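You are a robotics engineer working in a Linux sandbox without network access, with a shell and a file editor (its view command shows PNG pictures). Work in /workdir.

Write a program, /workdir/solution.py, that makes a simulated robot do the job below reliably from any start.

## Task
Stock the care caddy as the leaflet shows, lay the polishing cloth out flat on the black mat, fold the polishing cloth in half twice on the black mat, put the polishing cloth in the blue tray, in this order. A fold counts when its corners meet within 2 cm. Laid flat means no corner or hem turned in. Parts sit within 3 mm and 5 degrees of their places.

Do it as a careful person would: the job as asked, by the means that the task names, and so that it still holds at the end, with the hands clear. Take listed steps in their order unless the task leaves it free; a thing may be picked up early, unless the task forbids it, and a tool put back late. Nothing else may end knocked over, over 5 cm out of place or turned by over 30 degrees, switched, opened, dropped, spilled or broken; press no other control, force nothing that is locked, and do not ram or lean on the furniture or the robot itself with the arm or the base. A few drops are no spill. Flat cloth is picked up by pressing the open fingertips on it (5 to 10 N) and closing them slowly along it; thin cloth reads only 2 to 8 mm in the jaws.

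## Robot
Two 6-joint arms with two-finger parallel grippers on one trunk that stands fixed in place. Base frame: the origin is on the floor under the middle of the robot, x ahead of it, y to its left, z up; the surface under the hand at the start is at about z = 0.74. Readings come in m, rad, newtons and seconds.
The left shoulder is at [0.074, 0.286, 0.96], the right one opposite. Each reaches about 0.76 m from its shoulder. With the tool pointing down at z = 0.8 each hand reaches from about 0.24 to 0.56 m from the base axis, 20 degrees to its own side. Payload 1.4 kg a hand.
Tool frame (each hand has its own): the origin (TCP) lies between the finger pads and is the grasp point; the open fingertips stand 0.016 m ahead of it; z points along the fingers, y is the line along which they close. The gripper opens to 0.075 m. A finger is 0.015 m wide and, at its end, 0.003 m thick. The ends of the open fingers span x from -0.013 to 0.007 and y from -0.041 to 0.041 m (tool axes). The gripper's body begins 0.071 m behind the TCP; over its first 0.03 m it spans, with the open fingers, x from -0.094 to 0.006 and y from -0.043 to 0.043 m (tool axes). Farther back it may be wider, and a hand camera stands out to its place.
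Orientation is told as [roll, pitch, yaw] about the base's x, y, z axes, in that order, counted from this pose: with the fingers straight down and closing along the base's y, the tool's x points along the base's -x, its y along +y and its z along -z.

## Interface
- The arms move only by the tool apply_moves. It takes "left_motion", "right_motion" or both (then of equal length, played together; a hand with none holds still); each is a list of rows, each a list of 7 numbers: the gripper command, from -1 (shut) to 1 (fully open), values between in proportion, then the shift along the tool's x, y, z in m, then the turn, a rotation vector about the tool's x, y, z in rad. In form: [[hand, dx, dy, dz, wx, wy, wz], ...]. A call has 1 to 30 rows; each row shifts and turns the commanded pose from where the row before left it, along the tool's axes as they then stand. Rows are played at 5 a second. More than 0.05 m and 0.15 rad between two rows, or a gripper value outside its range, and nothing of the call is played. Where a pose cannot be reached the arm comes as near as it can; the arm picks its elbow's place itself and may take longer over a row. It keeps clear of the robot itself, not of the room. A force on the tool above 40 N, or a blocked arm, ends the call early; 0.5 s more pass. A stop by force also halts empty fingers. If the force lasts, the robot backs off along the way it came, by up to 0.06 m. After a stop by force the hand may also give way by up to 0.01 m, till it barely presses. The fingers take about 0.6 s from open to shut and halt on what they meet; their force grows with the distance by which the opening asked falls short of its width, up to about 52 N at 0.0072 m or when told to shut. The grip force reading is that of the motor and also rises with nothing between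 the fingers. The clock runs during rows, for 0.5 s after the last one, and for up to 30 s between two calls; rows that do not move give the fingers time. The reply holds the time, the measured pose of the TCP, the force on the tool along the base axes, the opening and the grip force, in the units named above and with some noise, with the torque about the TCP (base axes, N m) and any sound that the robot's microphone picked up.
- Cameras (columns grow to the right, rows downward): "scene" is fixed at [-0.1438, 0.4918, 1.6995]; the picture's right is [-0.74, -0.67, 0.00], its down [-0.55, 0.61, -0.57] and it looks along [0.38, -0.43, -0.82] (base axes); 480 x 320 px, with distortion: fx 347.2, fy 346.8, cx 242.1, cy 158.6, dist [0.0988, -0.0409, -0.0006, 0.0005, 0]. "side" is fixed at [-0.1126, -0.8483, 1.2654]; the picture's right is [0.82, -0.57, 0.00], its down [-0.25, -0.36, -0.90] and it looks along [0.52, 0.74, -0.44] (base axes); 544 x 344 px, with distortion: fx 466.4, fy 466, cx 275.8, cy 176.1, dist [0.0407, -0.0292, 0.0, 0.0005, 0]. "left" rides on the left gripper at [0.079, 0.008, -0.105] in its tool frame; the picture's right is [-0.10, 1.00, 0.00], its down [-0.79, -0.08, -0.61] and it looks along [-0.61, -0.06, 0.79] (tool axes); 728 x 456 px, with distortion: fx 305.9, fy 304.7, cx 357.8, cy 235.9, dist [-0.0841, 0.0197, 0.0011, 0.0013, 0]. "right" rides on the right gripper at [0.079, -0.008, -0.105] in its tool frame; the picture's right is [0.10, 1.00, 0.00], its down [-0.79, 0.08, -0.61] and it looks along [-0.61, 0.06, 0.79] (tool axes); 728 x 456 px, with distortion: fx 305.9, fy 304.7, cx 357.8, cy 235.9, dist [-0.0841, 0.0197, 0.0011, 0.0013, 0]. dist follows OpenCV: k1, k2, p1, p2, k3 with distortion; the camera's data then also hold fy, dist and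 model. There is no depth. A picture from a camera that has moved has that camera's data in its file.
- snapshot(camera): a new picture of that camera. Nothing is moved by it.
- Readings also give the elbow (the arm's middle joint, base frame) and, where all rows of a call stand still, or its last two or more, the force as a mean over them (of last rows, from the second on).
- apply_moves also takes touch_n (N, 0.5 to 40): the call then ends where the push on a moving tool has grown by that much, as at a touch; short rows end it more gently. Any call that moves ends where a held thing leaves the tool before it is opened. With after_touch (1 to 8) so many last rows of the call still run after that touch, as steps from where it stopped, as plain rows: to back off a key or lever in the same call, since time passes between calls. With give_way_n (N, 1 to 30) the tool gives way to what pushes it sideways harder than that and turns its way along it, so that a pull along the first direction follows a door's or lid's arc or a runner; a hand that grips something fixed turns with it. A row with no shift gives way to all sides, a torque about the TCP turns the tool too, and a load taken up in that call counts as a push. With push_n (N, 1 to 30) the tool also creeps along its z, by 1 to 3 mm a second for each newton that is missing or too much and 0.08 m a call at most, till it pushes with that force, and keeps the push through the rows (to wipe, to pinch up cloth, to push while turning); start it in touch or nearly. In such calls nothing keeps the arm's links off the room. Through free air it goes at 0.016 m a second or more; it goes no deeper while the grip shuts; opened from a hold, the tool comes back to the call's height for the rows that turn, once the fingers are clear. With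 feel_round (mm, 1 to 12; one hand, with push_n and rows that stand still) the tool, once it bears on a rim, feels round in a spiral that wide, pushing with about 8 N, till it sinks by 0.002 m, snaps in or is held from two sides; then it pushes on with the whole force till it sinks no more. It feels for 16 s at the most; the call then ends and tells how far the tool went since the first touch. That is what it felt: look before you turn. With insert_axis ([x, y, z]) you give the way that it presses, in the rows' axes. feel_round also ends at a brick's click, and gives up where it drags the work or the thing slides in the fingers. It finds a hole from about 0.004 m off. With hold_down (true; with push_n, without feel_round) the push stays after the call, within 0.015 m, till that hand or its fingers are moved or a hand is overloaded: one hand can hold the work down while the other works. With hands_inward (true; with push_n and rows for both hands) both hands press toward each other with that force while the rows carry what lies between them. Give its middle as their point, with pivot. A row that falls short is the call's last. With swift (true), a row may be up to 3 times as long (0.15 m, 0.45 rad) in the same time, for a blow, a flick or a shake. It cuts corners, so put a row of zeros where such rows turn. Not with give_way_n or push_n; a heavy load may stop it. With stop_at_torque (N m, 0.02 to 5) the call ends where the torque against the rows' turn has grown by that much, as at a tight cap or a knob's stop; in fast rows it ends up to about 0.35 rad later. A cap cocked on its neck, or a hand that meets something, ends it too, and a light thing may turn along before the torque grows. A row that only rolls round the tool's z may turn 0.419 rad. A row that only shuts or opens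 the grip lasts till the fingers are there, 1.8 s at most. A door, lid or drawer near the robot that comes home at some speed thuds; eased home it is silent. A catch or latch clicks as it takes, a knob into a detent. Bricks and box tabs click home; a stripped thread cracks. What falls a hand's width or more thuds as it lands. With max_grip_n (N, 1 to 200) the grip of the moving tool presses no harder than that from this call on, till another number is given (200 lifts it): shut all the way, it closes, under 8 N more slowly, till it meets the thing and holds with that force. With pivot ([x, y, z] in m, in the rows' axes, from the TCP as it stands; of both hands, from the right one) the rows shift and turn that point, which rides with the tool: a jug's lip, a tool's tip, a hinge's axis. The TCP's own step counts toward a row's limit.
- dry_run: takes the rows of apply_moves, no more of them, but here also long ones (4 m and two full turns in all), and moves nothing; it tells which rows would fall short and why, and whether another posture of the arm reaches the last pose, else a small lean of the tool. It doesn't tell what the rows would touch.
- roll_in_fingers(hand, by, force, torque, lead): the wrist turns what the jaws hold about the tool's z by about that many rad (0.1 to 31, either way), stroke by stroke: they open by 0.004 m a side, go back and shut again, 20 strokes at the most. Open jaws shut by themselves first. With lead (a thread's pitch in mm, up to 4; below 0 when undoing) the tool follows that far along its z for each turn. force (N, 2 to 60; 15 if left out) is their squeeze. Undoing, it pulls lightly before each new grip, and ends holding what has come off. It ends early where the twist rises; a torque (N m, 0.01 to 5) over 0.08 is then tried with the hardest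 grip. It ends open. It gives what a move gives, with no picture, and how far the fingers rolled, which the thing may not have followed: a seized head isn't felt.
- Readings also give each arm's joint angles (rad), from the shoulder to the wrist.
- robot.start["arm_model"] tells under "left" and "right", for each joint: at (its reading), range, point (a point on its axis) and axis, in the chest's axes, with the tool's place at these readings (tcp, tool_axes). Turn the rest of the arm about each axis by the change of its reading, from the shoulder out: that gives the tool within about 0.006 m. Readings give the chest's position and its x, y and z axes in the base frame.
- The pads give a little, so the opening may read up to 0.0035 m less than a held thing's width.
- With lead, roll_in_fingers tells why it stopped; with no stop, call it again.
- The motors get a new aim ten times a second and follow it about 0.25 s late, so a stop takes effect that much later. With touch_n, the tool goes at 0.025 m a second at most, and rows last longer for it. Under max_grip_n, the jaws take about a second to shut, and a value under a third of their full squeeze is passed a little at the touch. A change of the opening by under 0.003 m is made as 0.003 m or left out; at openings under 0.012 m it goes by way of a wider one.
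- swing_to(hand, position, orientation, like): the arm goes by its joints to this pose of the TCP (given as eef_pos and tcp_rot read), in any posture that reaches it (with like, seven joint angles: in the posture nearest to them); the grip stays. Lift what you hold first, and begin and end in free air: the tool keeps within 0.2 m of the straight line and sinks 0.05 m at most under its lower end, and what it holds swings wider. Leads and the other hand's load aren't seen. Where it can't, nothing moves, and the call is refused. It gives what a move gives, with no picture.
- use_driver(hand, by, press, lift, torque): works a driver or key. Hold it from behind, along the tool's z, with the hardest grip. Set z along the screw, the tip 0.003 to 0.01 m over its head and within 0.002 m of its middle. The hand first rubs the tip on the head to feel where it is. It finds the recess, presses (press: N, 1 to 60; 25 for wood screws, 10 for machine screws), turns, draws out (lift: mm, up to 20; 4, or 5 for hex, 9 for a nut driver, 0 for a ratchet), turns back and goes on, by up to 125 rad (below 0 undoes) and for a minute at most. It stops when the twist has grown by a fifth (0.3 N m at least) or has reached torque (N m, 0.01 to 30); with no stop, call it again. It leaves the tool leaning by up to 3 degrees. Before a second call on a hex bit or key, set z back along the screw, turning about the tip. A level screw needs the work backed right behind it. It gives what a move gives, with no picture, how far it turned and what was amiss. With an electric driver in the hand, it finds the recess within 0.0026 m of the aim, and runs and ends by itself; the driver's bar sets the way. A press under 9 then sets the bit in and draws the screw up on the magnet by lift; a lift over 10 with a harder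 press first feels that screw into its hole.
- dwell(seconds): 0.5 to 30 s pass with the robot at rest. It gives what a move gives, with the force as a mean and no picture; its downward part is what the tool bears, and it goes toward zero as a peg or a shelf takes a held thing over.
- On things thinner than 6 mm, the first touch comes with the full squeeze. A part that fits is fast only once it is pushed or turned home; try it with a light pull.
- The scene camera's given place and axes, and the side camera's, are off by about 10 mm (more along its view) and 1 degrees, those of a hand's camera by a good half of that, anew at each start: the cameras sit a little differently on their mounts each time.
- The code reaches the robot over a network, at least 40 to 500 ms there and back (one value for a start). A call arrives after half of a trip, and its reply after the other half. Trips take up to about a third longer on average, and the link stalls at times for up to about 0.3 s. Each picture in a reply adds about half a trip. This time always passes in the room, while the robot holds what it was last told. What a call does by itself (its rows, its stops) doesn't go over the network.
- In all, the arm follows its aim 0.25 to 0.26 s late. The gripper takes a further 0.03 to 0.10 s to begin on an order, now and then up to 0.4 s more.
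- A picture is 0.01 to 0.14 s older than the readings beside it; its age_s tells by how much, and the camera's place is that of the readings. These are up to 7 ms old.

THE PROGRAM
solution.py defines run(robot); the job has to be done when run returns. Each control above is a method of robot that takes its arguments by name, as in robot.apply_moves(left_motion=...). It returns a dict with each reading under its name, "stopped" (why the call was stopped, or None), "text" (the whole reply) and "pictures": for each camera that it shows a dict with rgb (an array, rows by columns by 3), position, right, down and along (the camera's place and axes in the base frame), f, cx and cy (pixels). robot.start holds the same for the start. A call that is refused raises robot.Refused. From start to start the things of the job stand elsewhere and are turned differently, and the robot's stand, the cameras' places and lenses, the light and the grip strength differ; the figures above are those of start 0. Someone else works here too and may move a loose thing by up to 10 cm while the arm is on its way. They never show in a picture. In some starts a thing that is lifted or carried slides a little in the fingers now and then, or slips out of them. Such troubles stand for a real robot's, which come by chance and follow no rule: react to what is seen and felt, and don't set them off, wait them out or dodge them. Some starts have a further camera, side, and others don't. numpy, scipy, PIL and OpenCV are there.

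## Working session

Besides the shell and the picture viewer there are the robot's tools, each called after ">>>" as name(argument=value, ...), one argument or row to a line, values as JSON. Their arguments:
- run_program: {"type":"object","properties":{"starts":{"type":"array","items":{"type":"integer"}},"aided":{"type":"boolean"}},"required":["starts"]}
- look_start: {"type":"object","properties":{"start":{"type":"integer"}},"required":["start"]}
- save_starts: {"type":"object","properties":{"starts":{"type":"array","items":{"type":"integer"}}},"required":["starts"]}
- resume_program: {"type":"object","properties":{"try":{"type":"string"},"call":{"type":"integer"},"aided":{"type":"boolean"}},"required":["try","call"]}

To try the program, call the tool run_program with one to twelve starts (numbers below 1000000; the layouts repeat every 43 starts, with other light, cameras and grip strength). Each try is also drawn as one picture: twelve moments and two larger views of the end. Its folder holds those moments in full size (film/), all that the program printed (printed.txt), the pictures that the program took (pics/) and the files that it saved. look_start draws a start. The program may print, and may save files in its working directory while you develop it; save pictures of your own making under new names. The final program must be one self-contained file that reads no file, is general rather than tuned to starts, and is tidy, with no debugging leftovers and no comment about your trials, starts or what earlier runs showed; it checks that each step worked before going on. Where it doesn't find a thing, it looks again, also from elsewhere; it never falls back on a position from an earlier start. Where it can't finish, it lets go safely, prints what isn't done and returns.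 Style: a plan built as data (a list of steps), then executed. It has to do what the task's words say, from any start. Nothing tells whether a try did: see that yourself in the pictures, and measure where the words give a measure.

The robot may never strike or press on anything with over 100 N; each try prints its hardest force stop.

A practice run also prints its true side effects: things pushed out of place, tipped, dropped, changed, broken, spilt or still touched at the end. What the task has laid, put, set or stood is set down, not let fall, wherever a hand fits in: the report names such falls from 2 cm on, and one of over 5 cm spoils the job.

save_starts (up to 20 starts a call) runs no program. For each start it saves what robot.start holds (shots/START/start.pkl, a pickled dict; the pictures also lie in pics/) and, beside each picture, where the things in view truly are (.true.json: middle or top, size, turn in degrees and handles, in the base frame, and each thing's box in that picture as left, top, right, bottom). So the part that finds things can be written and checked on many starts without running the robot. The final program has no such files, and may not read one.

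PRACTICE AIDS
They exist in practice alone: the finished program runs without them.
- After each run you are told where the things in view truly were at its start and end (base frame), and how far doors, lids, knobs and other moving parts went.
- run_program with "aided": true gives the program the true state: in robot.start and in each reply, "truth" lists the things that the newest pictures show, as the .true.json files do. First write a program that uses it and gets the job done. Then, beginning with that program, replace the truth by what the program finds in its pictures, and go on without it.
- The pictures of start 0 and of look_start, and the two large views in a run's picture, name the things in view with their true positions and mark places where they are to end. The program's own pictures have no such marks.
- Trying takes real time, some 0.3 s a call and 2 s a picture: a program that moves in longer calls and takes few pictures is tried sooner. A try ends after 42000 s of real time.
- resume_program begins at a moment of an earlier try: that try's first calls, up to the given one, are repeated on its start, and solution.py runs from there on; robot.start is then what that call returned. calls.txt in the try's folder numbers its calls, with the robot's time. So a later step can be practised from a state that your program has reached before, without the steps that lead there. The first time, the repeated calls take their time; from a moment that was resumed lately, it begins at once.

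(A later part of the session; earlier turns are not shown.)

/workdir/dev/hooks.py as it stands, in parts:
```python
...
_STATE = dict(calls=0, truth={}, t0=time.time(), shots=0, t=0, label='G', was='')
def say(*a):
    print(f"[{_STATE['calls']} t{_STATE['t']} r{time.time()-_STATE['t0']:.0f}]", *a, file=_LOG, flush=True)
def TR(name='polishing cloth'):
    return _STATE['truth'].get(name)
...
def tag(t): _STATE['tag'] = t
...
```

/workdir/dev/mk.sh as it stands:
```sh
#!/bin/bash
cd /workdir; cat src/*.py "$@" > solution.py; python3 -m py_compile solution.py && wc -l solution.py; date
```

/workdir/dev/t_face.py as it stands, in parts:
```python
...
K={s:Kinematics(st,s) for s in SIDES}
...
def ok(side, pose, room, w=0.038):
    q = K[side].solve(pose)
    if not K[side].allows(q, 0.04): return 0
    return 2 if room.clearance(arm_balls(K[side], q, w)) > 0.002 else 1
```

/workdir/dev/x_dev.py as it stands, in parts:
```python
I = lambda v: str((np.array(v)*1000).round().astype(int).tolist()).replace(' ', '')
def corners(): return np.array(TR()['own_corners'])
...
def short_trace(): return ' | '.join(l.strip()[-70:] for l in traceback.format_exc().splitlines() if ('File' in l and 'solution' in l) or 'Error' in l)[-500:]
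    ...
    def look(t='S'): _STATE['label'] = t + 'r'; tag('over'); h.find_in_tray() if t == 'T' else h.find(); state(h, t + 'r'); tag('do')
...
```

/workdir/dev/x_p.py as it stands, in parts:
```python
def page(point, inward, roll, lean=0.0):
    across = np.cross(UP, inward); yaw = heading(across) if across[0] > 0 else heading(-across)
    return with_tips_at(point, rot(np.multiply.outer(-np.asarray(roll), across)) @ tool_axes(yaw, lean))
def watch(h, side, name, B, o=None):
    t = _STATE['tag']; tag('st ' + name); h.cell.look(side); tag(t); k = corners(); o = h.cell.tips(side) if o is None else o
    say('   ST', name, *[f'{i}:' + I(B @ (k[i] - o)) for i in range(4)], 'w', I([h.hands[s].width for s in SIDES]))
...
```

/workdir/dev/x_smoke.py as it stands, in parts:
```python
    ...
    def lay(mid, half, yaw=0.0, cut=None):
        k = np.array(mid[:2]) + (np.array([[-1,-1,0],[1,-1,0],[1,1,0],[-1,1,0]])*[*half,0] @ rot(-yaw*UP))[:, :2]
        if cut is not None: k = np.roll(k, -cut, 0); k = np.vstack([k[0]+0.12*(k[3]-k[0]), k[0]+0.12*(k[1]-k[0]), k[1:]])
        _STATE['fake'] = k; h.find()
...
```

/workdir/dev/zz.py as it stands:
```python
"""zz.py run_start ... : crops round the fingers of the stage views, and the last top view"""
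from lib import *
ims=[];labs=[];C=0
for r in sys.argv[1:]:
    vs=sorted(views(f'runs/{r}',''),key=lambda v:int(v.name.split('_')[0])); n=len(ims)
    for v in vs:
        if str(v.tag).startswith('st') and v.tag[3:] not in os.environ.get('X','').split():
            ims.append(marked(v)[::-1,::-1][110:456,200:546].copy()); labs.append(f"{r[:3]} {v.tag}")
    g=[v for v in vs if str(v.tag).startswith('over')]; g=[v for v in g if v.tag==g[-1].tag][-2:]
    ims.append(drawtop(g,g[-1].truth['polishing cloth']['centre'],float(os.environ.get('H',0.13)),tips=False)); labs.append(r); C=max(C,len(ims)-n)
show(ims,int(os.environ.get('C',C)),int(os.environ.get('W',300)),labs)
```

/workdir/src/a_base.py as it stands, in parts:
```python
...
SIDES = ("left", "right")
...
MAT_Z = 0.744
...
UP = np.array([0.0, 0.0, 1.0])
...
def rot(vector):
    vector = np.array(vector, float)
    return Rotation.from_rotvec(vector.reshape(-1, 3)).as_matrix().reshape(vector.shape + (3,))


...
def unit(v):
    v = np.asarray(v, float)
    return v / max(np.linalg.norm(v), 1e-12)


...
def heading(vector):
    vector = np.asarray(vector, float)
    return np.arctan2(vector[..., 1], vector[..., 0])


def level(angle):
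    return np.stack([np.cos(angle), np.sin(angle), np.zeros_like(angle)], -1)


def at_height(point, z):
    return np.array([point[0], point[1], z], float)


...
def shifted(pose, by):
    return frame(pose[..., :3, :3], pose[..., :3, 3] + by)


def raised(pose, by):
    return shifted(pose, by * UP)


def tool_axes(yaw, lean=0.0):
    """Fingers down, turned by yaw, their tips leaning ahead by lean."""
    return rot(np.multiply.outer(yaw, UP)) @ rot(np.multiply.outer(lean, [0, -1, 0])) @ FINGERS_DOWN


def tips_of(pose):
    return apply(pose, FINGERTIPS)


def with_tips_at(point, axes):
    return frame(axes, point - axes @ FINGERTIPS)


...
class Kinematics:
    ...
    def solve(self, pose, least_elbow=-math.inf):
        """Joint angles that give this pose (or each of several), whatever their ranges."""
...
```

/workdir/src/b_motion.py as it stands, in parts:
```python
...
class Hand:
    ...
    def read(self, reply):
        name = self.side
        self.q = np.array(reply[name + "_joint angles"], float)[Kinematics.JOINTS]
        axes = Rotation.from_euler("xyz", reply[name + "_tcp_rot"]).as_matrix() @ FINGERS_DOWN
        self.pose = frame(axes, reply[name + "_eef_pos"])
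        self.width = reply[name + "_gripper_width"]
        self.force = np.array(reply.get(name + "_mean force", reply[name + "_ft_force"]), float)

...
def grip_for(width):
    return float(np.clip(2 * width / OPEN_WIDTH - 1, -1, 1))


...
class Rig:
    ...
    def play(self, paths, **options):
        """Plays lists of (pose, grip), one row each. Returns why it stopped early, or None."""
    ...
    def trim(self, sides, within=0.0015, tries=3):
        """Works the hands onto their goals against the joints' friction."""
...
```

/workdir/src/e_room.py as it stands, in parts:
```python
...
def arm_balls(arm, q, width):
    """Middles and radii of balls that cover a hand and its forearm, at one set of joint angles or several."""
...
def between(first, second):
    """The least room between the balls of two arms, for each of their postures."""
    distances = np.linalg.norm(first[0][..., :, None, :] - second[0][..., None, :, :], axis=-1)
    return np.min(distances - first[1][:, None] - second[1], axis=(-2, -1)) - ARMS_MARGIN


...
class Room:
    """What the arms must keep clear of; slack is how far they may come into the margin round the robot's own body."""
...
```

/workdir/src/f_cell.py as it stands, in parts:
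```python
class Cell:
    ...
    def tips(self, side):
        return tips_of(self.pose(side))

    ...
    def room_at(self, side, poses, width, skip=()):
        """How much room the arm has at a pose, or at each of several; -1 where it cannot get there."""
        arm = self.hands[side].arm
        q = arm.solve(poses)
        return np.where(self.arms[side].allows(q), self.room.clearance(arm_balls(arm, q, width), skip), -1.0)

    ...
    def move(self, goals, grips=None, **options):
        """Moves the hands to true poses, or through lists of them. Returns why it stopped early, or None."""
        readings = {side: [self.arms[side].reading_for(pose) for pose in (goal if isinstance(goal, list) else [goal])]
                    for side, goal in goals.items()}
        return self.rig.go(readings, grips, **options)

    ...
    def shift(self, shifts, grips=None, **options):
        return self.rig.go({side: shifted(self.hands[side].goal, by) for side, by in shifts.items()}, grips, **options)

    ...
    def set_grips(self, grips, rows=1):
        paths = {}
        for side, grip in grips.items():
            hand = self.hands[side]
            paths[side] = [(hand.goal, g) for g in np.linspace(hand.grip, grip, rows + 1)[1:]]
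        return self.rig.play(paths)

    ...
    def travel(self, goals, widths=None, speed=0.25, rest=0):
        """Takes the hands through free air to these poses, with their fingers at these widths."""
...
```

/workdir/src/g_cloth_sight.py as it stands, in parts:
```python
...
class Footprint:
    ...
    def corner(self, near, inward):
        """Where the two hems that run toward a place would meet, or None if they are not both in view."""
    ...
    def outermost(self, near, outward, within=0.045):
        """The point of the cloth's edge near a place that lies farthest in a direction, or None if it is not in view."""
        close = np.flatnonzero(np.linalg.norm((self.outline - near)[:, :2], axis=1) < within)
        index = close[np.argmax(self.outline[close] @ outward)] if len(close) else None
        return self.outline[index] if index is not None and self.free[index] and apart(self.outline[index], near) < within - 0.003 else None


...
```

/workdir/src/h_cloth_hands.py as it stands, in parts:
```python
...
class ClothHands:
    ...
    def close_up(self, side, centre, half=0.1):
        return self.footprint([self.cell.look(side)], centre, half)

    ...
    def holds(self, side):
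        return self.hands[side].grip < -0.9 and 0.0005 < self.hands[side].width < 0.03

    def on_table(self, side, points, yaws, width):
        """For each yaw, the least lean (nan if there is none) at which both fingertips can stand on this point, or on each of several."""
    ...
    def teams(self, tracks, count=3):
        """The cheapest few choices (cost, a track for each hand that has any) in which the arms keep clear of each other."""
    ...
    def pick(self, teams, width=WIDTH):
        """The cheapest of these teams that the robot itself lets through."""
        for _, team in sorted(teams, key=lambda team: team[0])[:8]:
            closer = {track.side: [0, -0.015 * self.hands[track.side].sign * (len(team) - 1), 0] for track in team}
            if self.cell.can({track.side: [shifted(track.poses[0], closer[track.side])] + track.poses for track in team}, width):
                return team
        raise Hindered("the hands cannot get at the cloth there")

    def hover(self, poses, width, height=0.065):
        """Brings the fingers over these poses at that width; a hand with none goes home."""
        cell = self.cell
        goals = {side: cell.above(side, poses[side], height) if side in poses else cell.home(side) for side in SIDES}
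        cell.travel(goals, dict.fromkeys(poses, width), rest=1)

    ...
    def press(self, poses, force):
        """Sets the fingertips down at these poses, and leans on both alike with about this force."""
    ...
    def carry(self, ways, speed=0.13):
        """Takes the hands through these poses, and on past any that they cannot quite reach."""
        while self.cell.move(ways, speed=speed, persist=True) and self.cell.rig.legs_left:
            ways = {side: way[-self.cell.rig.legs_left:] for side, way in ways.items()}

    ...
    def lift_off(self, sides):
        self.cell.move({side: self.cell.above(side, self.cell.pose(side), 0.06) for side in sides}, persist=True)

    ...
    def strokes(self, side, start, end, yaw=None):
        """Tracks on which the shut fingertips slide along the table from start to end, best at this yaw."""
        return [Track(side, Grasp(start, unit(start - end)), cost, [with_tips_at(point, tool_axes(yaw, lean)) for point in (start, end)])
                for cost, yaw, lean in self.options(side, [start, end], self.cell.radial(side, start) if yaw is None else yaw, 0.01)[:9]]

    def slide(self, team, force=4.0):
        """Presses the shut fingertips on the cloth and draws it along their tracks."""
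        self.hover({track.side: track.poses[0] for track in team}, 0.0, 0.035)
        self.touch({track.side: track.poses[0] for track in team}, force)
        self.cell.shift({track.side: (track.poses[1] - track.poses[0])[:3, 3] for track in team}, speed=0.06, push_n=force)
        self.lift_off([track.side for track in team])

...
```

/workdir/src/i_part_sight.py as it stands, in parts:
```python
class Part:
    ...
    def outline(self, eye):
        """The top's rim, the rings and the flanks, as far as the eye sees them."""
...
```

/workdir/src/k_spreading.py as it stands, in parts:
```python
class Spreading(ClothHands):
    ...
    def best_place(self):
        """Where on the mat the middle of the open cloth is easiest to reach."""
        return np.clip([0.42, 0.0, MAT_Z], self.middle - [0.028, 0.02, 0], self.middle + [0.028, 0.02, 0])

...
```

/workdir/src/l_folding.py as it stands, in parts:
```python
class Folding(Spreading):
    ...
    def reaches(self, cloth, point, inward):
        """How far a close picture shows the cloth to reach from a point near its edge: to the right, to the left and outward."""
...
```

```bash
cd /workdir && cat >> dev/x_p.py <<'EOF'
def p3(h, roll=32, Wi=44, depth=10, keep=0.0, W=70, W2=30, F=10.0, inset=10, aside=-5, zin=0.5, lean=0):
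    cell, quad, R = h.cell, h.quad, math.radians; side = 'left'
    W, W2, inset, depth, Wi, aside = [v/1000 for v in (W, W2, inset, depth, Wi, aside)]; roll, lean = R(roll), R(lean)
    ends = [at_height(quad.corners[i].mean(axis=0), MAT_Z) for i in ([2, 3], [0, 1])]; inward = unit(ends[1] - ends[0]); ahead = level(quad.yaw); B = np.array([ahead, inward, UP])
    point = ends[0] + inset*inward
    pose = with_tips_at(point, tool_axes(heading(inward), h.on_table(side, point, [heading(inward)], W)[0]))
    h.hover({side: pose}, W, 0.09)
    right, left, out = h.reaches(h.close_up(side, quad.middle, 0.2), point, inward); say('   aim', I([right, left, out]))
    point = point + (left - right)/2*np.cross(UP, inward) + (inset - out)*inward + aside*ahead; pose = with_tips_at(point, pose[:3, :3]); hem = point - inset*inward
    h.press({side: pose}, F)
    cell.set_grips({side: grip_for(W2)}, round((W - W2)/0.007))
    cell.move({side: [raised(pose, 0.012), raised(pose, 0.045)]}, speed=0.1)
    n = math.sin(roll)*UP + math.cos(roll)*inward
    def at(d, z): return page(hem + d*inward + z*UP + (Wi/2 + 0.003)*n, inward, roll, lean)
    cell.travel({side: at(-0.03, 0.04)}, {side: Wi}); cell.move({side: at(-0.015, zin/1000 + 0.002)}, speed=0.12, rest=1); cell.rig.trim([side])
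    say('   top', I(TR()['top_z'] - MAT_Z))
    cell.move({side: at(depth, zin/1000)}, speed=0.06, rest=1); watch(h, side, 'in', B, hem); say('   in', I(B @ (cell.tips(side) - tips_of(at(depth, zin/1000)))), 'top', I(TR()['top_z'] - MAT_Z))
    g = h.hands[side].goal
    cell.rig.play({side: [(shifted(g, -keep*(Wi - w)/2*n), grip_for(w)) for w in np.linspace(Wi, 0, 7)[1:]]}); watch(h, side, 'shut', B, hem)
    cell.shift({side: 0.035*UP}, persist=True); watch(h, side, 'up', B, hem)
    cell.shift({side: -0.035*UP - 0.01*inward}, persist=True); cell.set_grips({side: grip_for(0.02)}, 2); cell.shift({side: -0.035*inward}); h.lift_off([side])
EOF
echo "129 118_start4 258 look('F');p3(h);look('F');p3(h,roll=24,Wi=52,depth=8);look('F')" >> dev/resume.txt; dev/mk.sh dev/hooks.py dev/x_dev.py dev/x_p.py
```

```text
2929 solution.py
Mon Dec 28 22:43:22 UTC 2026
```

>>> resume_program(
  try="118_start4",
  call=258,
  aided=true,
)

```text
start 4: the program ran to its end; ended at 416 s after 49 calls; force stops 0; side effects: none; picture: runs/129_start4/film.png
truly, at the start (base frame, m): floor oil bottle middle [0.307, -0.371, 0.79], turned -9.0 degrees; beeswax jar middle [0.217, -0.405, 0.76], turned -30.0 degrees; felt buffer middle [0.242, -0.295, 0.764], turned 134.0 degrees; light stain pot middle [0.311, -0.217, 0.763], turned -86.0 degrees; dark stain pot middle [0.202, -0.18, 0.763], turned -34.0 degrees; polishing cloth middle [0.54, 0.347, 0.757], its own corners [[0.495, 0.348, 0.741], [0.536, 0.25, 0.741], [0.476, 0.334, 0.753], [0.635, 0.452, 0.742]], 24% lying open; black mat top [0.353, 0.03, 0.744], turned -90.0 degrees; tray top [0.282, 0.381, 0.744], turned -91.0 degrees; care caddy middle [0.423, -0.295, 0.753], turned -90.0 degrees;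 blue tray middle [0.282, 0.381, 0.75], turned -91.0 degrees; leaflet middle [0.706, -0.135, 0.873], turned -89.0 degrees
truly, at the end (base frame, m): floor oil bottle middle [0.307, -0.371, 0.79], turned -9.0 degrees; beeswax jar middle [0.217, -0.405, 0.76], turned -30.0 degrees; felt buffer middle [0.242, -0.295, 0.764], turned 134.0 degrees; light stain pot middle [0.311, -0.217, 0.763], turned -86.0 degrees; dark stain pot middle [0.202, -0.18, 0.763], turned -34.0 degrees; polishing cloth middle [0.349, 0.013, 0.748], its own corners [[0.418, -0.123, 0.757], [0.404, 0.149, 0.748], [0.4, 0.155, 0.745], [0.414, -0.126, 0.752]], 47% lying open; black mat top [0.353, 0.03, 0.744], turned -90.0 degrees; tray top [0.282, 0.381, 0.744], turned -91.0 degrees; blue tray middle [0.282, 0.381, 0.75], turned -91.0 degrees; care caddy middle [0.423, -0.295, 0.753], turned -90.0 degrees
```

```bash
cd /workdir && grep -v "^\[.*note" runs/129_start4/log.txt | cut -c1-220; W=250 ./py dev/zz.py 129_start4
```

```text
[261 t346.7 r6] STATE Fr open 0.5 area 0.0423 sides [144,292,144,290] fill 0.972 dent 2 yaw -2 box [148,294] mat 1 MEET {21:4,30:5} z [9,1,1,7]
[263 t350.8 r12]    aim [73,73,5]
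[271 t365.8 r93]    top 27
[273 t367.3 r103]    ST in 0:[72,276,12] 1:[54,2,1] 2:[51,-1,1] 3:[70,279,8] w [44,75]
[273 t367.3 r103]    in [5,-3,2] top 28
[275 t374.9 r157]    ST shut 0:[72,277,12] 1:[46,7,1] 2:[38,5,1] 3:[69,281,8] w [3,75]
[277 t376.1 r167]    ST up 0:[73,277,8] 1:[39,17,20] 2:[22,19,7] 3:[70,281,6] w [3,75]
[284 t383.9 r204] STATE Fr open 0.5 area 0.0405 sides [146,281,138,288] fill 0.935 dent 4 yaw -2 box [148,293] mat 1 MEET {21:24,30:5} z [8,3,1,6]
[286 t388.0 r211]    aim [61,69,4]
[294 t402.5 r287]    top 26
[296 t403.8 r296]    ST in 0:[75,267,12] 1:[54,-2,1] 2:[30,4,1] 3:[72,271,8] w [52,75]
[296 t403.8 r296]    in [3,-7,2] top 24
[298 t406.8 r313]    ST shut 0:[74,268,13] 1:[46,9,9] 2:[27,22,1] 3:[71,271,8] w [3,75]
[300 t408.1 r320]    ST up 0:[75,268,13] 1:[43,9,40] 2:[32,2,28] 3:[71,271,8] w [3,75]
[307 t415.9 r348] STATE Fr open 0.47 area 0.0401 sides [146,281,140,282] fill 0.948 dent 7 yaw -0 box [148,286] mat 1 MEET {21:7,30:7} z [13,4,1,8]
[307 t415.9 r348] END
```

View /workdir/view/a.png

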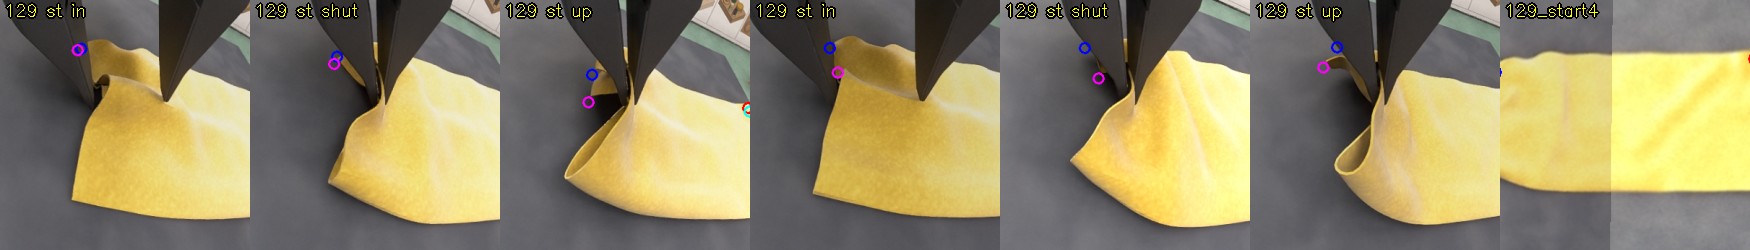

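```bash
cd /workdir && C=3 W=480 ./py dev/zz.py 129_start4; grep -n "" runs/129_start4/calls.log | sed -n '10,22p' | cut -c1-130
```

```text
10:271 365.8 go l tips [352,145,16] aim [0,14,38] F [-0.2,0.6,0.9] w 44.2 tilt -527 | r tips [267,-386,232] aim [2,-1,-2] F [-1.1,
11:272 367.3 go l tips [357,121,16] aim [-9,23,-5] F [-0.6,0.7,1.3] w 44.2 tilt -518 | r tips [267,-386,232] aim [2,-1,-2] F [-0.5
12:274 374.9 p3 l tips [358,120,14] aim [-3,-3,-2] F [-0.5,0.2,0.5] w 3.0 tilt -522 | r tips [267,-386,232] aim [2,-1,-1] F [0.3,0
13:276 376.1 go l tips [355,121,47] aim [0,-4,-35] F [-0.8,0.4,-0.8] w 3.0 tilt -520 | r tips [267,-386,232] aim [2,-1,-1] F [0.6,
14:278 377.4 go l tips [353,130,14] aim [2,-12,39] F [-0.2,-0.2,0.6] w 3.0 tilt -522 | r tips [267,-386,232] aim [2,-1,-1] F [0.3,
15:279 378.6 set_grips l tips [351,130,13] aim [-4,0,-3] F [0.2,-0.2,0.3] w 20.1 tilt -527 | r tips [267,-386,232] aim [2,-1,-1] F
16:280 379.4 go l tips [356,166,14] aim [-9,-34,-4] F [-0.4,0.4,0.1] w 20.1 tilt -521 | r tips [267,-386,232] aim [2,-1,-1] F [-0.
17:281 380.4 go l tips [358,179,72] aim [-5,-14,-59] F [0.1,-0.1,0.2] w 20.1 tilt -518 | r tips [267,-386,232] aim [2,-1,-1] F [-0
18:282 383.9 go l tips [299,240,317] aim [64,-47,-240] F [0.4,0.8,-0.4] w 74.9 tilt 158 | r tips [298,-177,318] aim [-29,-210,-87]
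19:285 388.0 go l tips [356,144,90] aim [-58,97,232] F [-0.2,1.1,0.3] w 70.0 tilt 2 | r tips [270,-388,233] aim [27,210,89] F [0.2
20:287 390.1 go l tips [354,137,9] aim [-1,5,75] F [-0.4,-0.2,0.0] w 70.0 tilt -0 | r tips [270,-388,233] aim [-1,0,-2] F [0.3,0.2
21:288 391.3 go l tips [354,136,6] aim [-6,1,-2] F [-0.8,0.4,4.9] w 70.0 tilt 3 | r tips [270,-388,233] aim [-1,0,-2] F [-0.2,0.2,
22:289 392.4 go l tips [355,137,6] aim [-7,0,-11] F [-2.4,-0.5,11.7] w 70.0 tilt 5 | r tips [270,-388,233] aim [-1,0,-2] F [0.2,0.
```

View /workdir/view/a.png

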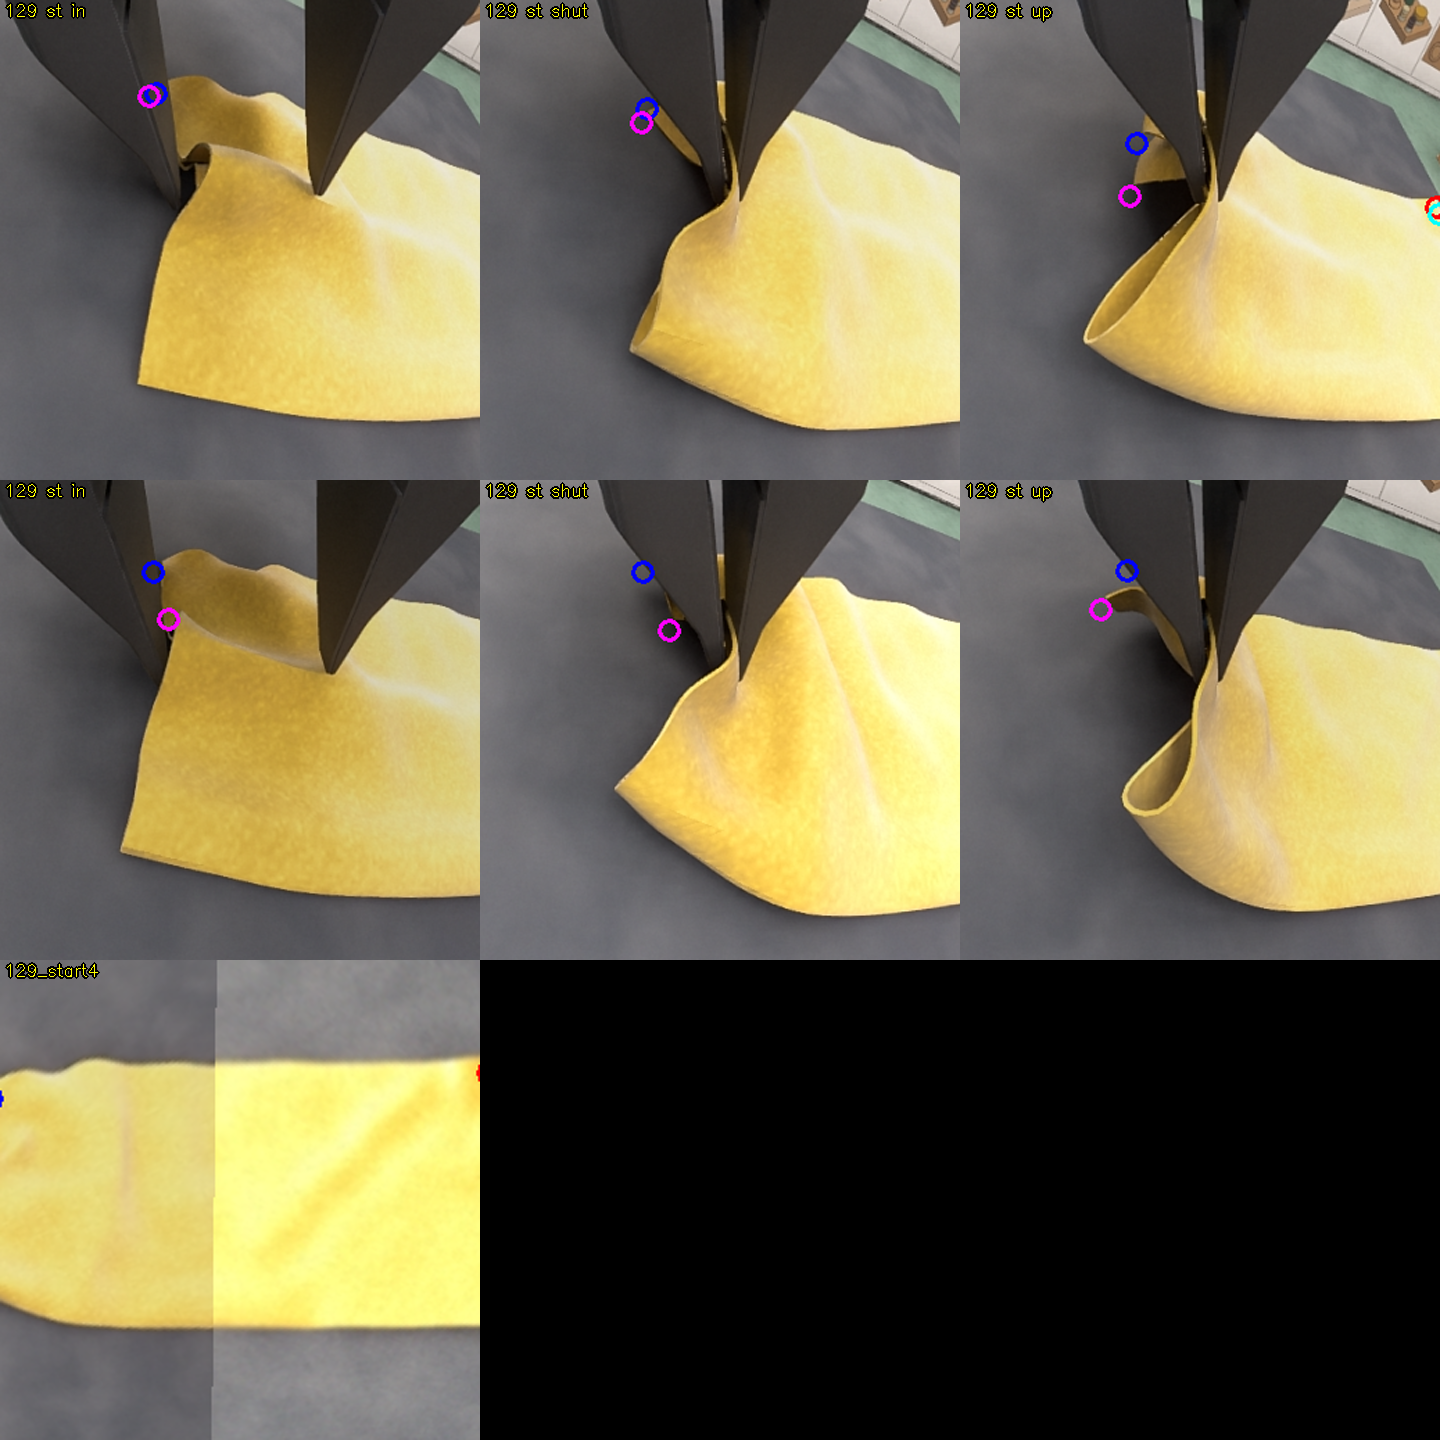

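```bash
cd /workdir && cat > dev/t.py <<'EOF'
from t_face import *
R=math.radians
raw=pickle.load(open('/tmp/rooms.pkl','rb')); rooms={}
for m,d in raw.items():
    r=Room()
    for n,(c,x) in d.items(): t=globals()[c].__new__(globals()[c]); t.__dict__.update(x); r.things[n]=t
    rooms[(round(float(m[0]),3),round(float(m[1]),2))]=r
def facing(point, inward, yaw, roll, lean):
    return with_tips_at(point, rot(np.multiply.outer(-np.asarray(roll), np.cross(UP, inward))) @ tool_axes(yaw, lean))
X=np.array([1.,0,0])
if __name__=='__main__':
  for m in sorted(rooms):
    room=rooms[m]; xn=np.clip(0.275,m[0]-0.177,m[0]-0.095); cy=np.clip(0,m[1]-0.035,m[1]+0.035); o=f'{m} xn {xn:.3f}'
    for lean in (10,20,30):
      o+=f' | lean {lean}:'; P={}
      for side,sg in (('left',1),('right',-1)):
        hem=np.array([xn,cy+sg*0.075,MAT_Z]); yaw=-sg*math.pi/2
        ins=[r for r in range(0,60,3) if all(ok(side,facing(hem+d*X+0.025*(math.cos(R(r))*X+math.sin(R(r))*UP),X,yaw,R(r),R(lean)),room,0.044)==2 for d in (-0.008,0.01))]
        end=np.array([xn+0.266,cy+sg*0.0885,MAT_Z+0.016])
        rel=[r for r in range(-30,60,3) if all(ok(side,facing(end+d*X+z*UP,X,yaw,R(r),R(lean)),room,0.02)==2 for d,z in ((0,0.01),(0.02,0)))]
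        o+=f" {max(ins) if ins else '-':>2}/{min(rel) if rel else '-':>3}"
        P[side]=[arm_balls(K[side],K[side].solve(p),0.044) for p in (facing(hem+0.025*X,X,yaw,R(max(ins or [0])),R(lean)),facing(end,X,yaw,R(min(rel or [0])),R(lean)))]
      o+=' gap '+','.join(f"{1000*between(a,b):.0f}" for a,b in zip(P['left'],P['right']))
    print(o)
EOF
./py dev/t.py | tail -17; cp dev/t.py dev/t_face2.py
```

```text
(0.353, -0.12) xn 0.258 | lean 10: 24/ 12 24/ -6 gap -36,-9 | lean 20: 24/  6 24/ -6 gap 4,31 | lean 30: 24/  0 24/ -9 gap 47,74
(0.353, -0.07) xn 0.258 | lean 10: 24/  6 24/  0 gap -36,-8 | lean 20: 24/  0 24/ -6 gap 4,32 | lean 30: 24/ -3 24/ -6 gap 47,74
(0.353, -0.02) xn 0.258 | lean 10: 24/  3 24/  3 gap -36,-9 | lean 20: 24/ -3 24/ -3 gap 4,31 | lean 30: 24/ -6 24/ -6 gap 47,74
(0.353, 0.03) xn 0.258 | lean 10: 24/  3 24/  3 gap -36,-9 | lean 20: 24/ -3 24/ -3 gap 4,31 | lean 30: 24/ -6 24/ -6 gap 47,74
(0.353, 0.08) xn 0.258 | lean 10: 24/ -3 24/  6 gap -36,-8 | lean 20: 24/ -6 24/  3 gap 4,32 | lean 30: 24/ -9 24/ -3 gap 47,74
(0.353, 0.13) xn 0.258 | lean 10: 24/ -6 24/ 15 gap -36,-8 | lean 20: 24/ -6 24/  6 gap 4,31 | lean 30: 24/ -9 24/  0 gap 47,74
(0.403, -0.12) xn 0.275 | lean 10: 33/ 15 33/  0 gap -36,-9 | lean 20: 30/  9 30/ -3 gap 4,31 | lean 30: 30/  3 30/ -6 gap 47,74
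(0.403, -0.07) xn 0.275 | lean 10: 33/  9 33/  3 gap -36,-8 | lean 20: 30/  3 30/  0 gap 4,31 | lean 30: 30/  0 30/ -3 gap 47,74
(0.403, -0.02) xn 0.275 | lean 10: 33/  6 33/  6 gap -36,-9 | lean 20: 30/  0 30/  0 gap 4,31 | lean 30: 30/ -3 30/ -3 gap 47,74
(0.403, 0.03) xn 0.275 | lean 10: 33/  6 33/  6 gap -36,-9 | lean 20: 30/  0 30/  0 gap 4,31 | lean 30: 30/ -3 30/ -3 gap 47,74
(0.403, 0.08) xn 0.275 | lean 10: 33/  3 33/  9 gap -36,-8 | lean 20: 30/  0 30/  6 gap 4,32 | lean 30: 30/ -3 30/  - gap 47,74
(0.453, -0.12) xn 0.276 | lean 10: 33/ 15 33/  0 gap -36,-9 | lean 20: 33/  9 33/ -3 gap 4,31 | lean 30: 30/  6 30/ -3 gap 47,74
(0.453, -0.07) xn 0.276 | lean 10: 33/  9 33/  3 gap -36,-8 | lean 20: 33/  6 33/  0 gap 4,32 | lean 30: 30/  0 30/ -3 gap 47,74
(0.453, -0.02) xn 0.276 | lean 10: 33/  6 33/  6 gap -36,-9 | lean 20: 33/  3 33/  3 gap 4,31 | lean 30: 30/ -3 30/ -3 gap 47,74
(0.453, 0.03) xn 0.276 | lean 10: 33/  6 33/  6 gap -36,-9 | lean 20: 33/  3 33/ 24 gap 4,32 | lean 30: 30/ -3 30/  - gap 47,74
(0.503, -0.02) xn 0.326 | lean 10: 42/ 18 42/ 18 gap -36,-9 | lean 20: 42/ 12 42/ 12 gap 4,31 | lean 30: 42/  9 42/  9 gap 47,74
(0.503, 0.08) xn 0.326 | lean 10: 42/ 12 42/ 21 gap -36,-8 | lean 20: 42/  9 42/ 30 gap 4,32 | lean 30: 42/  9 42/  - gap 47,82
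```

```bash
cd /workdir && cat > dev/x_q.py <<'EOF'
R = math.radians
def facing(point, inward, turn, roll, lean):
    return with_tips_at(point, rot(np.multiply.outer(-np.asarray(roll), np.cross(UP, inward))) @ tool_axes(heading(inward) + turn, lean))
def watch(h, sides, name, B, o=None):
    t = _STATE['tag']; tag('st ' + name); [h.cell.look(s) for s in sides]; tag(t); k = corners(); o = np.mean([h.cell.tips(s) for s in sides], axis=0) if o is None else o
    k = k[np.argsort(_STATE.setdefault('order', heading(k - k.mean(0))))]
    say('   ST', name, *[I(B @ (p - o)) for p in k], 'w', I([h.hands[s].width*10 for s in SIDES]), 'top', I(TR()['top_z'] - MAT_Z))
def place(h):
    m = h.middle; goal = np.array([np.clip(0.275, m[0] - 0.177, m[0] - 0.095) + 0.1415, np.clip(0, m[1] - 0.01, m[1] + 0.03), MAT_Z]); q = h.quad
    by = goal - at_height(q.middle, MAT_Z); say('   place by', I(by))
    h.slide(h.pick(h.teams({s: h.strokes(s, at_height(q.middle, MAT_Z) + h.hands[s].sign*0.1*level(q.yaw + math.pi/2), goal + h.hands[s].sign*0.1*level(math.pi/2)) for s in SIDES}), 0.0))
def f1(h, W=70, W2=30, F=8.0, g=53, inset=10, lean=23, depth=13, Wi=46, high=0.6, lead=35, short=17, zend=14, wipe=30, op=16, wing=45, stop=0, zw=4):
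    cell, quad = h.cell, h.quad; W, W2, g, inset, depth, Wi, short, zend, wipe, op, wing, zw = [v/1000 for v in (W, W2, g, inset, depth, Wi, short, zend, wipe, op, wing, zw)]; lean = R(lean)
    ahead = level(quad.yaw); left = np.cross(UP, ahead); B = np.array([ahead, left, UP]); _STATE.pop('order', None)
    sg = {s: h.hands[s].sign for s in SIDES}; near = {'left': at_height(quad.corners[3], MAT_Z), 'right': at_height(quad.corners[0], MAT_Z)}
    diag = {s: unit(ahead - sg[s]*left) for s in SIDES}; O = (near['left'] + near['right'])/2
    def hump(s, corner):
        p = corner - sg[s]*g*left + inset*ahead
        return with_tips_at(p, tool_axes(quad.yaw, h.on_table(s, p, [quad.yaw], W)[0]))
    h.hover({s: hump(s, near[s]) for s in SIDES}, W, 0.07)
    seen = {s: h.close_up(s, near[s], 0.14).corner(near[s], diag[s]) for s in SIDES}; say('   corners', *[None if seen[s] is None else I(B @ (seen[s] - near[s])) for s in SIDES])
    poses = {s: hump(s, near[s] if seen[s] is None else seen[s]) for s in SIDES}
    h.press(poses, F)
    cell.rig.play({s: [(shifted(h.hands[s].goal, -sg[s]*(W - w)/2*left), grip_for(w)) for w in np.linspace(W, W2, 7)[1:]] for s in SIDES}); watch(h, SIDES, 'hump', B, O)
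    poses = {s: shifted(poses[s], -sg[s]*(W - W2)/2*left) for s in SIDES}
    cell.move({s: [raised(poses[s], 0.012), raised(poses[s], 0.045)] for s in SIDES}, speed=0.1)
    hem = {s: tips_of(poses[s]) - inset*ahead + sg[s]*0.008*left for s in SIDES}
    def at(s, d, z, roll): return facing(hem[s] + d*ahead + z*UP + (Wi/2 + 0.003)*(np.multiply.outer(np.sin(roll), UP) + np.multiply.outer(np.cos(roll), ahead)), ahead, -sg[s]*math.pi/2, roll, lean)
    rolls = np.radians(np.arange(48, 9, -3)); roll = {s: rolls[np.argmax(cell.room_at(s, at(s, -0.014, 0.003, rolls), Wi) > 0.002)] for s in SIDES}; say('   rolls', [round(math.degrees(r)) for r in roll.values()])
    cell.travel({s: at(s, -0.012, 0.045, roll[s]) for s in SIDES}, dict.fromkeys(SIDES, Wi), rest=1)
    for s in SIDES:
        guess = hem[s] + sg[s]*wing*left; tip = h.close_up(s, guess, 0.1).outermost(guess, -diag[s], 0.04); say('   tip', s, None if tip is None else I(B @ (tip - guess)))
        if tip is not None: hem[s] = at_height(tip - sg[s]*wing*left, MAT_Z)
    cell.move({s: [at(s, -0.014, 0.03, roll[s]), at(s, -0.012, 0.003, roll[s])] for s in SIDES}, speed=0.12, rest=1); cell.rig.trim(SIDES)
    cell.move({s: at(s, depth, 0.001, roll[s]) for s in SIDES}, speed=0.06, rest=1); watch(h, SIDES, 'in', B, O)
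    cell.set_grips(dict.fromkeys(SIDES, -1.0), 6); watch(h, SIDES, 'shut', B, O)
    if stop == 1 or not all(h.holds(s) for s in SIDES): return
    mid = O + 0.1415*ahead + 0.003*UP; L = 0.1415 - 0.018; across = {s: (cell.tips(s) - O) @ left for s in SIDES}; say('   across', I(list(across.values())))
    def fit(s, p, want):
        rolls = want + np.radians(np.arange(0, 120, 3)); ps = facing(p, ahead, -sg[s]*math.pi/2, rolls, lean)
        i = np.argmax(cell.room_at(s, ps, 0.01) > 0.003); _STATE.setdefault('rolls', []).append(round(math.degrees(rolls[i]))); return ps[i]
    def arc(s, t):
        t = R(t); r = L*(1 - 0.12*math.sin(2*t)**2) if t < math.pi/2 else L; k = min(1, t/R(60))
        return fit(s, mid + r*(high*math.sin(t)*UP - math.cos(t)*ahead) + ((1 - k)*across[s] + k*sg[s]*(0.1415 - g - 0.002))*left, min(roll[s], math.pi/2 - t - R(lead)*math.sin(t)))
    h.carry({s: [arc(s, t) for t in (25, 40, 55)] for s in SIDES}, 0.1); watch(h, SIDES, 'up', B)
    h.carry({s: [arc(s, t) for t in (70, 85, 100, 115)] for s in SIDES}, 0.1); watch(h, SIDES, 'top', B)
    far = {'left': at_height(quad.corners[2], MAT_Z), 'right': at_height(quad.corners[1], MAT_Z)}
    for s in SIDES:
        c = h.close_up(s, far[s], 0.12).corner(far[s], unit(-ahead - sg[s]*left)); say('   far', s, None if c is None else I(B @ (c - far[s])))
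        if c is not None: far[s] = c
    h.carry({s: [arc(s, t) for t in (128, 140, 152)] + [fit(s, far[s] - (short + 0.005)*ahead - sg[s]*(g + 0.005)*left + zend*UP, -0.5)] for s in SIDES}, 0.1); watch(h, SIDES, 'placed', B); say('   rolls', _STATE.pop('rolls'))
    cell.set_grips(dict.fromkeys(SIDES, grip_for(op)), 3); cell.shift({s: wipe*ahead + zw*UP for s in SIDES}, speed=0.06); h.lift_off(SIDES)
EOF
cat dev/x_smoke.py; ls runs/118_start5/ck | sort -n | tr '\n' ' '; grep "STATE S" runs/118_start5/log.txt | tail -2 | cut -c1-250
```

```text
def run(robot):
    import warnings; warnings.simplefilter('ignore')
    robot = Spy(robot); c = Cell(robot); tag('survey')
    m = np.array(TR('black mat')['top']); c.mat = Mat(np.array([m[0], m[1], 0.0])); t = TR('blue tray'); say(m, t['centre'] if 'centre' in t else t['top'])
    tp = t.get('centre', t.get('top')); c.tray = Tray(np.array([tp[0], tp[1], math.radians(t.get('yaw_deg', 0))])); c.room.things['tray'] = Rim(*c.tray.box())
    t = TR('care caddy'); tp = t.get('centre', t.get('top')); c.caddy = Caddy(np.array([tp[0], tp[1], 0.0])); c.room.things['caddy'] = Block(*c.caddy.box())
    h = Folding(c); h.find_tray = lambda: c.look('left')
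    def lay(mid, half, yaw=0.0, cut=None):
        k = np.array(mid[:2]) + (np.array([[-1,-1,0],[1,-1,0],[1,1,0],[-1,1,0]])*[*half,0] @ rot(-yaw*UP))[:, :2]
        if cut is not None: k = np.roll(k, -cut, 0); k = np.vstack([k[0]+0.12*(k[3]-k[0]), k[0]+0.12*(k[1]-k[0]), k[1:]])
        _STATE['fake'] = k; h.find()
    def t(name, f):
        t0 = time.process_time(); s0 = _STATE['t']
        try: f(); say('ok', name, f'cpu {time.process_time()-t0:.1f} sim {_STATE["t"]-s0:.0f}')
        except Hindered as e: say('HINDERED', name, e)
        except Exception: say('ERROR', name, short_trace())
    b = h.best_place()
    lay(m+[0.16,0.36,0], (0.06,0.08), 0.4); t('drape', h.spread)
    lay(b, (0.1415,0.1415), 0.05); say('flat', h.is_flat()); t('fold1', h.fold_once)
    lay(b+[0.02,0.01,0], (0.139,0.139), 0.1); t('tauten', lambda: h.tauten(h.quad))
    for i in range(4):
        lay(b, (0.1415,0.1415), 0.05, i); say([(r[0].__name__, *r[1:]) for r in h.remedies(h.quad)][:3]); t(f'turn{i}', lambda: h.turn_out(h.quad, i))
    for s in SIDES: lay(b, (0.1415,0.1415), 0.05, 0); t(f'scrape {s}', lambda: h.scrape(h.quad, s))
    ex = max(m[0], 0.42)
    lay([ex-0.06, b[1]], (0.074,0.145), 0.03); p0 = h.pinch; say('halved', h.is_halved())
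    def p1(*a, **k):
        _STATE['fake'] = np.array([ex-0.06, b[1]]) + np.array([[-1,-1],[1,-1],[1,1],[-1,1]])*[0.074,0.115]; h.pinch = p0; return p0(*a, **k)
    h.pinch = p1; t('fold2', h.fold_again); h.pinch = p0
    lay([ex-0.06, m[1]+0.03], (0.075,0.075), 0.03); say('quartered', h.is_quartered()); t('square', h.square_up); t('put', h.put_away)
    lay(c.tray.place + [0.02, 0.03, 0], (0.075,0.075), 0.03); t('find in tray', h.find_in_tray); say(h.is_over_tray(), h.is_in_tray()); t('centre', h.centre_in_tray); t('withdraw', c.withdraw); say(c.is_withdrawn())
start.pkl 21.pkl 38.pkl 64.pkl 92.pkl 123.pkl 145.pkl 191.pkl 207.pkl 226.pkl [92 t186.8 r1076] STATE S3 open 0.9 area 0.0740 sides [280,263,257,288] fill 0.927 dent 6 yaw -1 off [30,2] miss [6,6,-6,9] blunt [2,6,3,2] true [-8,7,17,3] z [1,-3,1,1]
[123 t229.9 r1261] STATE S4 open 0.99 area 0.0810 sides [286,287,280,281] fill 0.973 dent 3 yaw -1 off [7,-1] miss [-1,3,1,2] blunt [2,3,2,3] true [-13,7,10,-6] z [1,1,1,1]
```

```bash
cd /workdir && (sed -n '1,15p' dev/x_smoke.py | sed 's/^    def t(name, f):/    def t(name, f):/' ; cat <<'EOF'
        except Exception: say('ERROR', name, short_trace())
    lay(h.best_place(), (0.1415,0.1415), 0.03); t('place', lambda: place(h))
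    lay([np.clip(0.275, m[0] - 0.177, m[0] - 0.095) + 0.1415, np.clip(0, m[1] - 0.01, m[1] + 0.03)], (0.1415,0.1415), 0.0); t('f1', lambda: f1(h))
EOF
) > dev/x_smoke2.py; tail -9 dev/x_smoke2.py | cut -c1-120; dev/mk.sh dev/hooks.py dev/x_dev.py dev/x_q.py dev/x_smoke2.py; ./py dev/fake.py 5 2500 | cut -c1-220
```

```text
        if cut is not None: k = np.roll(k, -cut, 0); k = np.vstack([k[0]+0.12*(k[3]-k[0]), k[0]+0.12*(k[1]-k[0]), k[1:]]
        _STATE['fake'] = k; h.find()
    def t(name, f):
        t0 = time.process_time(); s0 = _STATE['t']
        try: f(); say('ok', name, f'cpu {time.process_time()-t0:.1f} sim {_STATE["t"]-s0:.0f}')
        except Hindered as e: say('HINDERED', name, e)
        except Exception: say('ERROR', name, short_trace())
    lay(h.best_place(), (0.1415,0.1415), 0.03); t('place', lambda: place(h))
    lay([np.clip(0.275, m[0] - 0.177, m[0] - 0.095) + 0.1415, np.clip(0, m[1] - 0.01, m[1] + 0.03)], (0.1415,0.1415), 0.
2913 solution.py
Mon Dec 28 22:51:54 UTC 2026
unreachable row right [ 0.537 -0.124  0.783] [ 0.29  1.4   0.34  1.45  1.14 -1.26] 57
unreachable row right [ 0.54  -0.126  0.783] [ 0.29  1.45  0.24  1.5   1.14 -1.26] 57
unreachable row right [ 0.541 -0.129  0.785] [ 0.28  1.44  0.24  1.5   1.14 -1.27] 57
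[0 t0 r1] [ 0.353 -0.07   0.744] [0.283, 0.285, 0.75]
[3 t2.6 r1]    place by [22,11,0]
[13 t13.4 r1] ok place cpu 0.2 sim 11
[19 t19.0 r2]    corners [6,-9,0] [-9,-9,0]
[29 t28.0 r2]    ST hump [163,292,3] [229,232,-3] [281,425,-1] [173,325,-3] w [300,300] top 59
[30 t29.4 r2]    rolls [24, 15]
[34 t42.2 r2]    tip left [-13,21,3]
[35 t42.2 r2]    tip right [14,-20,3]
[42 t47.6 r3]    ST in [163,292,3] [229,232,-3] [281,425,-1] [173,325,-3] w [460,460] top 59
[45 t49.4 r3]    ST shut [163,292,3] [229,232,-3] [281,425,-1] [173,325,-3] w [30,30] top 59
[45 t49.4 r3]    across [84,-103]
[48 t51.4 r3]    ST up [81,294,-58] [147,233,-64] [198,426,-62] [91,327,-64] w [30,30] top 59
[51 t54.2 r3]    ST top [-38,293,-69] [28,233,-75] [79,426,-73] [-28,326,-75] w [30,30] top 59
[52 t54.2 r3]    far left None
[53 t54.2 r3]    far right None
[56 t56.2 r3]    ST placed [-96,293,-9] [-30,233,-15] [21,426,-13] [-86,326,-15] w [30,30] top 59
[56 t56.2 r3]    rolls [24, 24, 6, 15, 15, 6, -13, -30, -23, -18, -13, -30, -26, -21, -15, -9, -6, -5, -18, -15, -12, -11]
[59 t59.6 r3] ok f1 cpu 1.8 sim 43
```

```bash
cd /workdir && python3 - <<'EOF'
s=open('dev/x_q.py').read()
a=s.index("    h.carry({s: [arc(s, t) for t in (70,")
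s=s[:a]+'''    h.carry({s: [arc(s, t) for t in (70, 85, 100, 115, 128)] for s in SIDES}, 0.1); watch(h, SIDES, 'top', B)
    ends = {}
    for s in SIDES:
        guess = O + 0.283*ahead + (centre + sg[s]*(0.1415 - g - 0.004))*left; cloth = h.close_up(s, guess, 0.12); off = cloth.outline[cloth.free] - guess
        edge = off[(np.abs(off @ ahead) < 0.035) & (np.abs(off @ left*sg[s] + 0.02) < 0.04)] @ ahead; say('   far', s, len(edge), I(np.median(edge)) if len(edge) else '')
        end = guess + ((np.median(edge) if len(edge) > 20 else 0) - short - 0.004)*ahead + zend*UP
        ends[s] = fit(s, end + wipe*ahead, -0.5); ends[s] = shifted(ends[s], -wipe*ahead)
    h.carry({s: [arc(s, t) for t in (140, 150)] + [ends[s]] for s in SIDES}, 0.1); watch(h, SIDES, 'placed', B); say('   rolls', _STATE.pop('rolls'))
    cell.set_grips(dict.fromkeys(SIDES, grip_for(op)), 3); cell.shift({s: wipe*ahead + zw*UP for s in SIDES}, speed=0.06); h.lift_off(SIDES)
'''
s=s.replace("say('   across', I(list(across.values())))","centre = sum(across.values())/2; say('   across', I(list(across.values())))")
s=s.replace("k*sg[s]*(0.1415 - g - 0.002))*left","k*(centre + sg[s]*(0.1415 - g - 0.004)))*left")
open('dev/x_q.py','w').write(s)
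EOF
dev/mk.sh dev/hooks.py dev/x_dev.py dev/x_q.py dev/x_smoke2.py; ./py dev/fake.py 5 700 | cut -c1-220
echo "130 118_start5 123 look();place(h);look();f1(h);look('F')" >> dev/resume.txt; dev/mk.sh dev/hooks.py dev/x_dev.py dev/x_q.py
```

```text
2915 solution.py
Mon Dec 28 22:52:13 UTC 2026
92,3] [229,232,-3] [281,425,-1] [173,325,-3] w [460,460] top 59
[45 t49.4 r3]    ST shut [163,292,3] [229,232,-3] [281,425,-1] [173,325,-3] w [30,30] top 59
[45 t49.4 r3]    across [84,-103]
[48 t51.4 r3]    ST up [81,302,-58] [147,242,-64] [198,435,-62] [91,335,-64] w [30,30] top 59
[51 t54.6 r3]    ST top [-61,302,-62] [5,242,-68] [57,435,-66] [-50,335,-68] w [30,30] top 59
[52 t54.6 r3]    far left 81 -14
[53 t54.6 r4]    far right 80 2
[56 t56.2 r4]    ST placed [-96,302,-18] [-30,242,-24] [22,435,-22] [-86,335,-24] w [30,30] top 59
[56 t56.2 r4]    rolls [24, 24, 6, 15, 15, 6, -13, -30, -23, -18, -12, -13, -30, -26, -21, -18, -2, -5, -9, -6, -15, -15]
[59 t59.6 r4] ok f1 cpu 1.9 sim 43

2897 solution.py
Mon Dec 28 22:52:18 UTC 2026
```

>>> resume_program(
  try="118_start5",
  call=123,
  aided=true,
)

```text
start 5: the program ran to its end; ended at 291 s after 40 calls; force stops 1, the hardest at 40 N; side effects: none; picture: runs/130_start5/film.png
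truly, at the start (base frame, m): floor oil bottle middle [0.219, -0.456, 0.79], turned -174.0 degrees; beeswax jar middle [0.288, -0.432, 0.76], turned 9.0 degrees; felt buffer middle [0.3, -0.551, 0.764], turned -9.0 degrees; light stain pot middle [0.24, -0.352, 0.763], turned -49.0 degrees; dark stain pot middle [0.279, -0.297, 0.763], turned -172.0 degrees; polishing cloth middle [0.47, 0.301, 0.76], its own corners [[0.431, 0.285, 0.741], [0.487, 0.192, 0.741], [0.421, 0.252, 0.747], [0.538, 0.385, 0.743]], 22% lying open; black mat top [0.353, -0.07, 0.744], turned -90.0 degrees; tray top [0.283, 0.285, 0.744], turned -92.0 degrees; care caddy middle [0.423, -0.395, 0.753], turned -90.0 degrees; blue tray middle [0.283, 0.285, 0.75], turned -92.0 degrees; leaflet middle [0.679, -0.193, 0.873], turned -100.0 degrees
truly, at the end (base frame, m): floor oil bottle middle [0.219, -0.456, 0.79], turned -174.0 degrees; beeswax jar middle [0.288, -0.432, 0.76], turned 9.0 degrees; felt buffer middle [0.3, -0.551, 0.764], turned -9.0 degrees; light stain pot middle [0.24, -0.352, 0.763], turned -49.0 degrees; dark stain pot middle [0.279, -0.297, 0.763], turned -172.0 degrees; polishing cloth middle [0.385, -0.052, 0.746], its own corners [[0.24, -0.181, 0.745], [0.245, 0.082, 0.745], [0.527, 0.089, 0.745], [0.522, -0.199, 0.746]], 96% lying open; black mat top [0.353, -0.07, 0.744], turned -90.0 degrees; tray top [0.283, 0.285, 0.744], turned -92.0 degrees; blue tray middle [0.283, 0.285, 0.75], turned -92.0 degrees; care caddy middle [0.423, -0.395, 0.753], turned -90.0 degrees
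```

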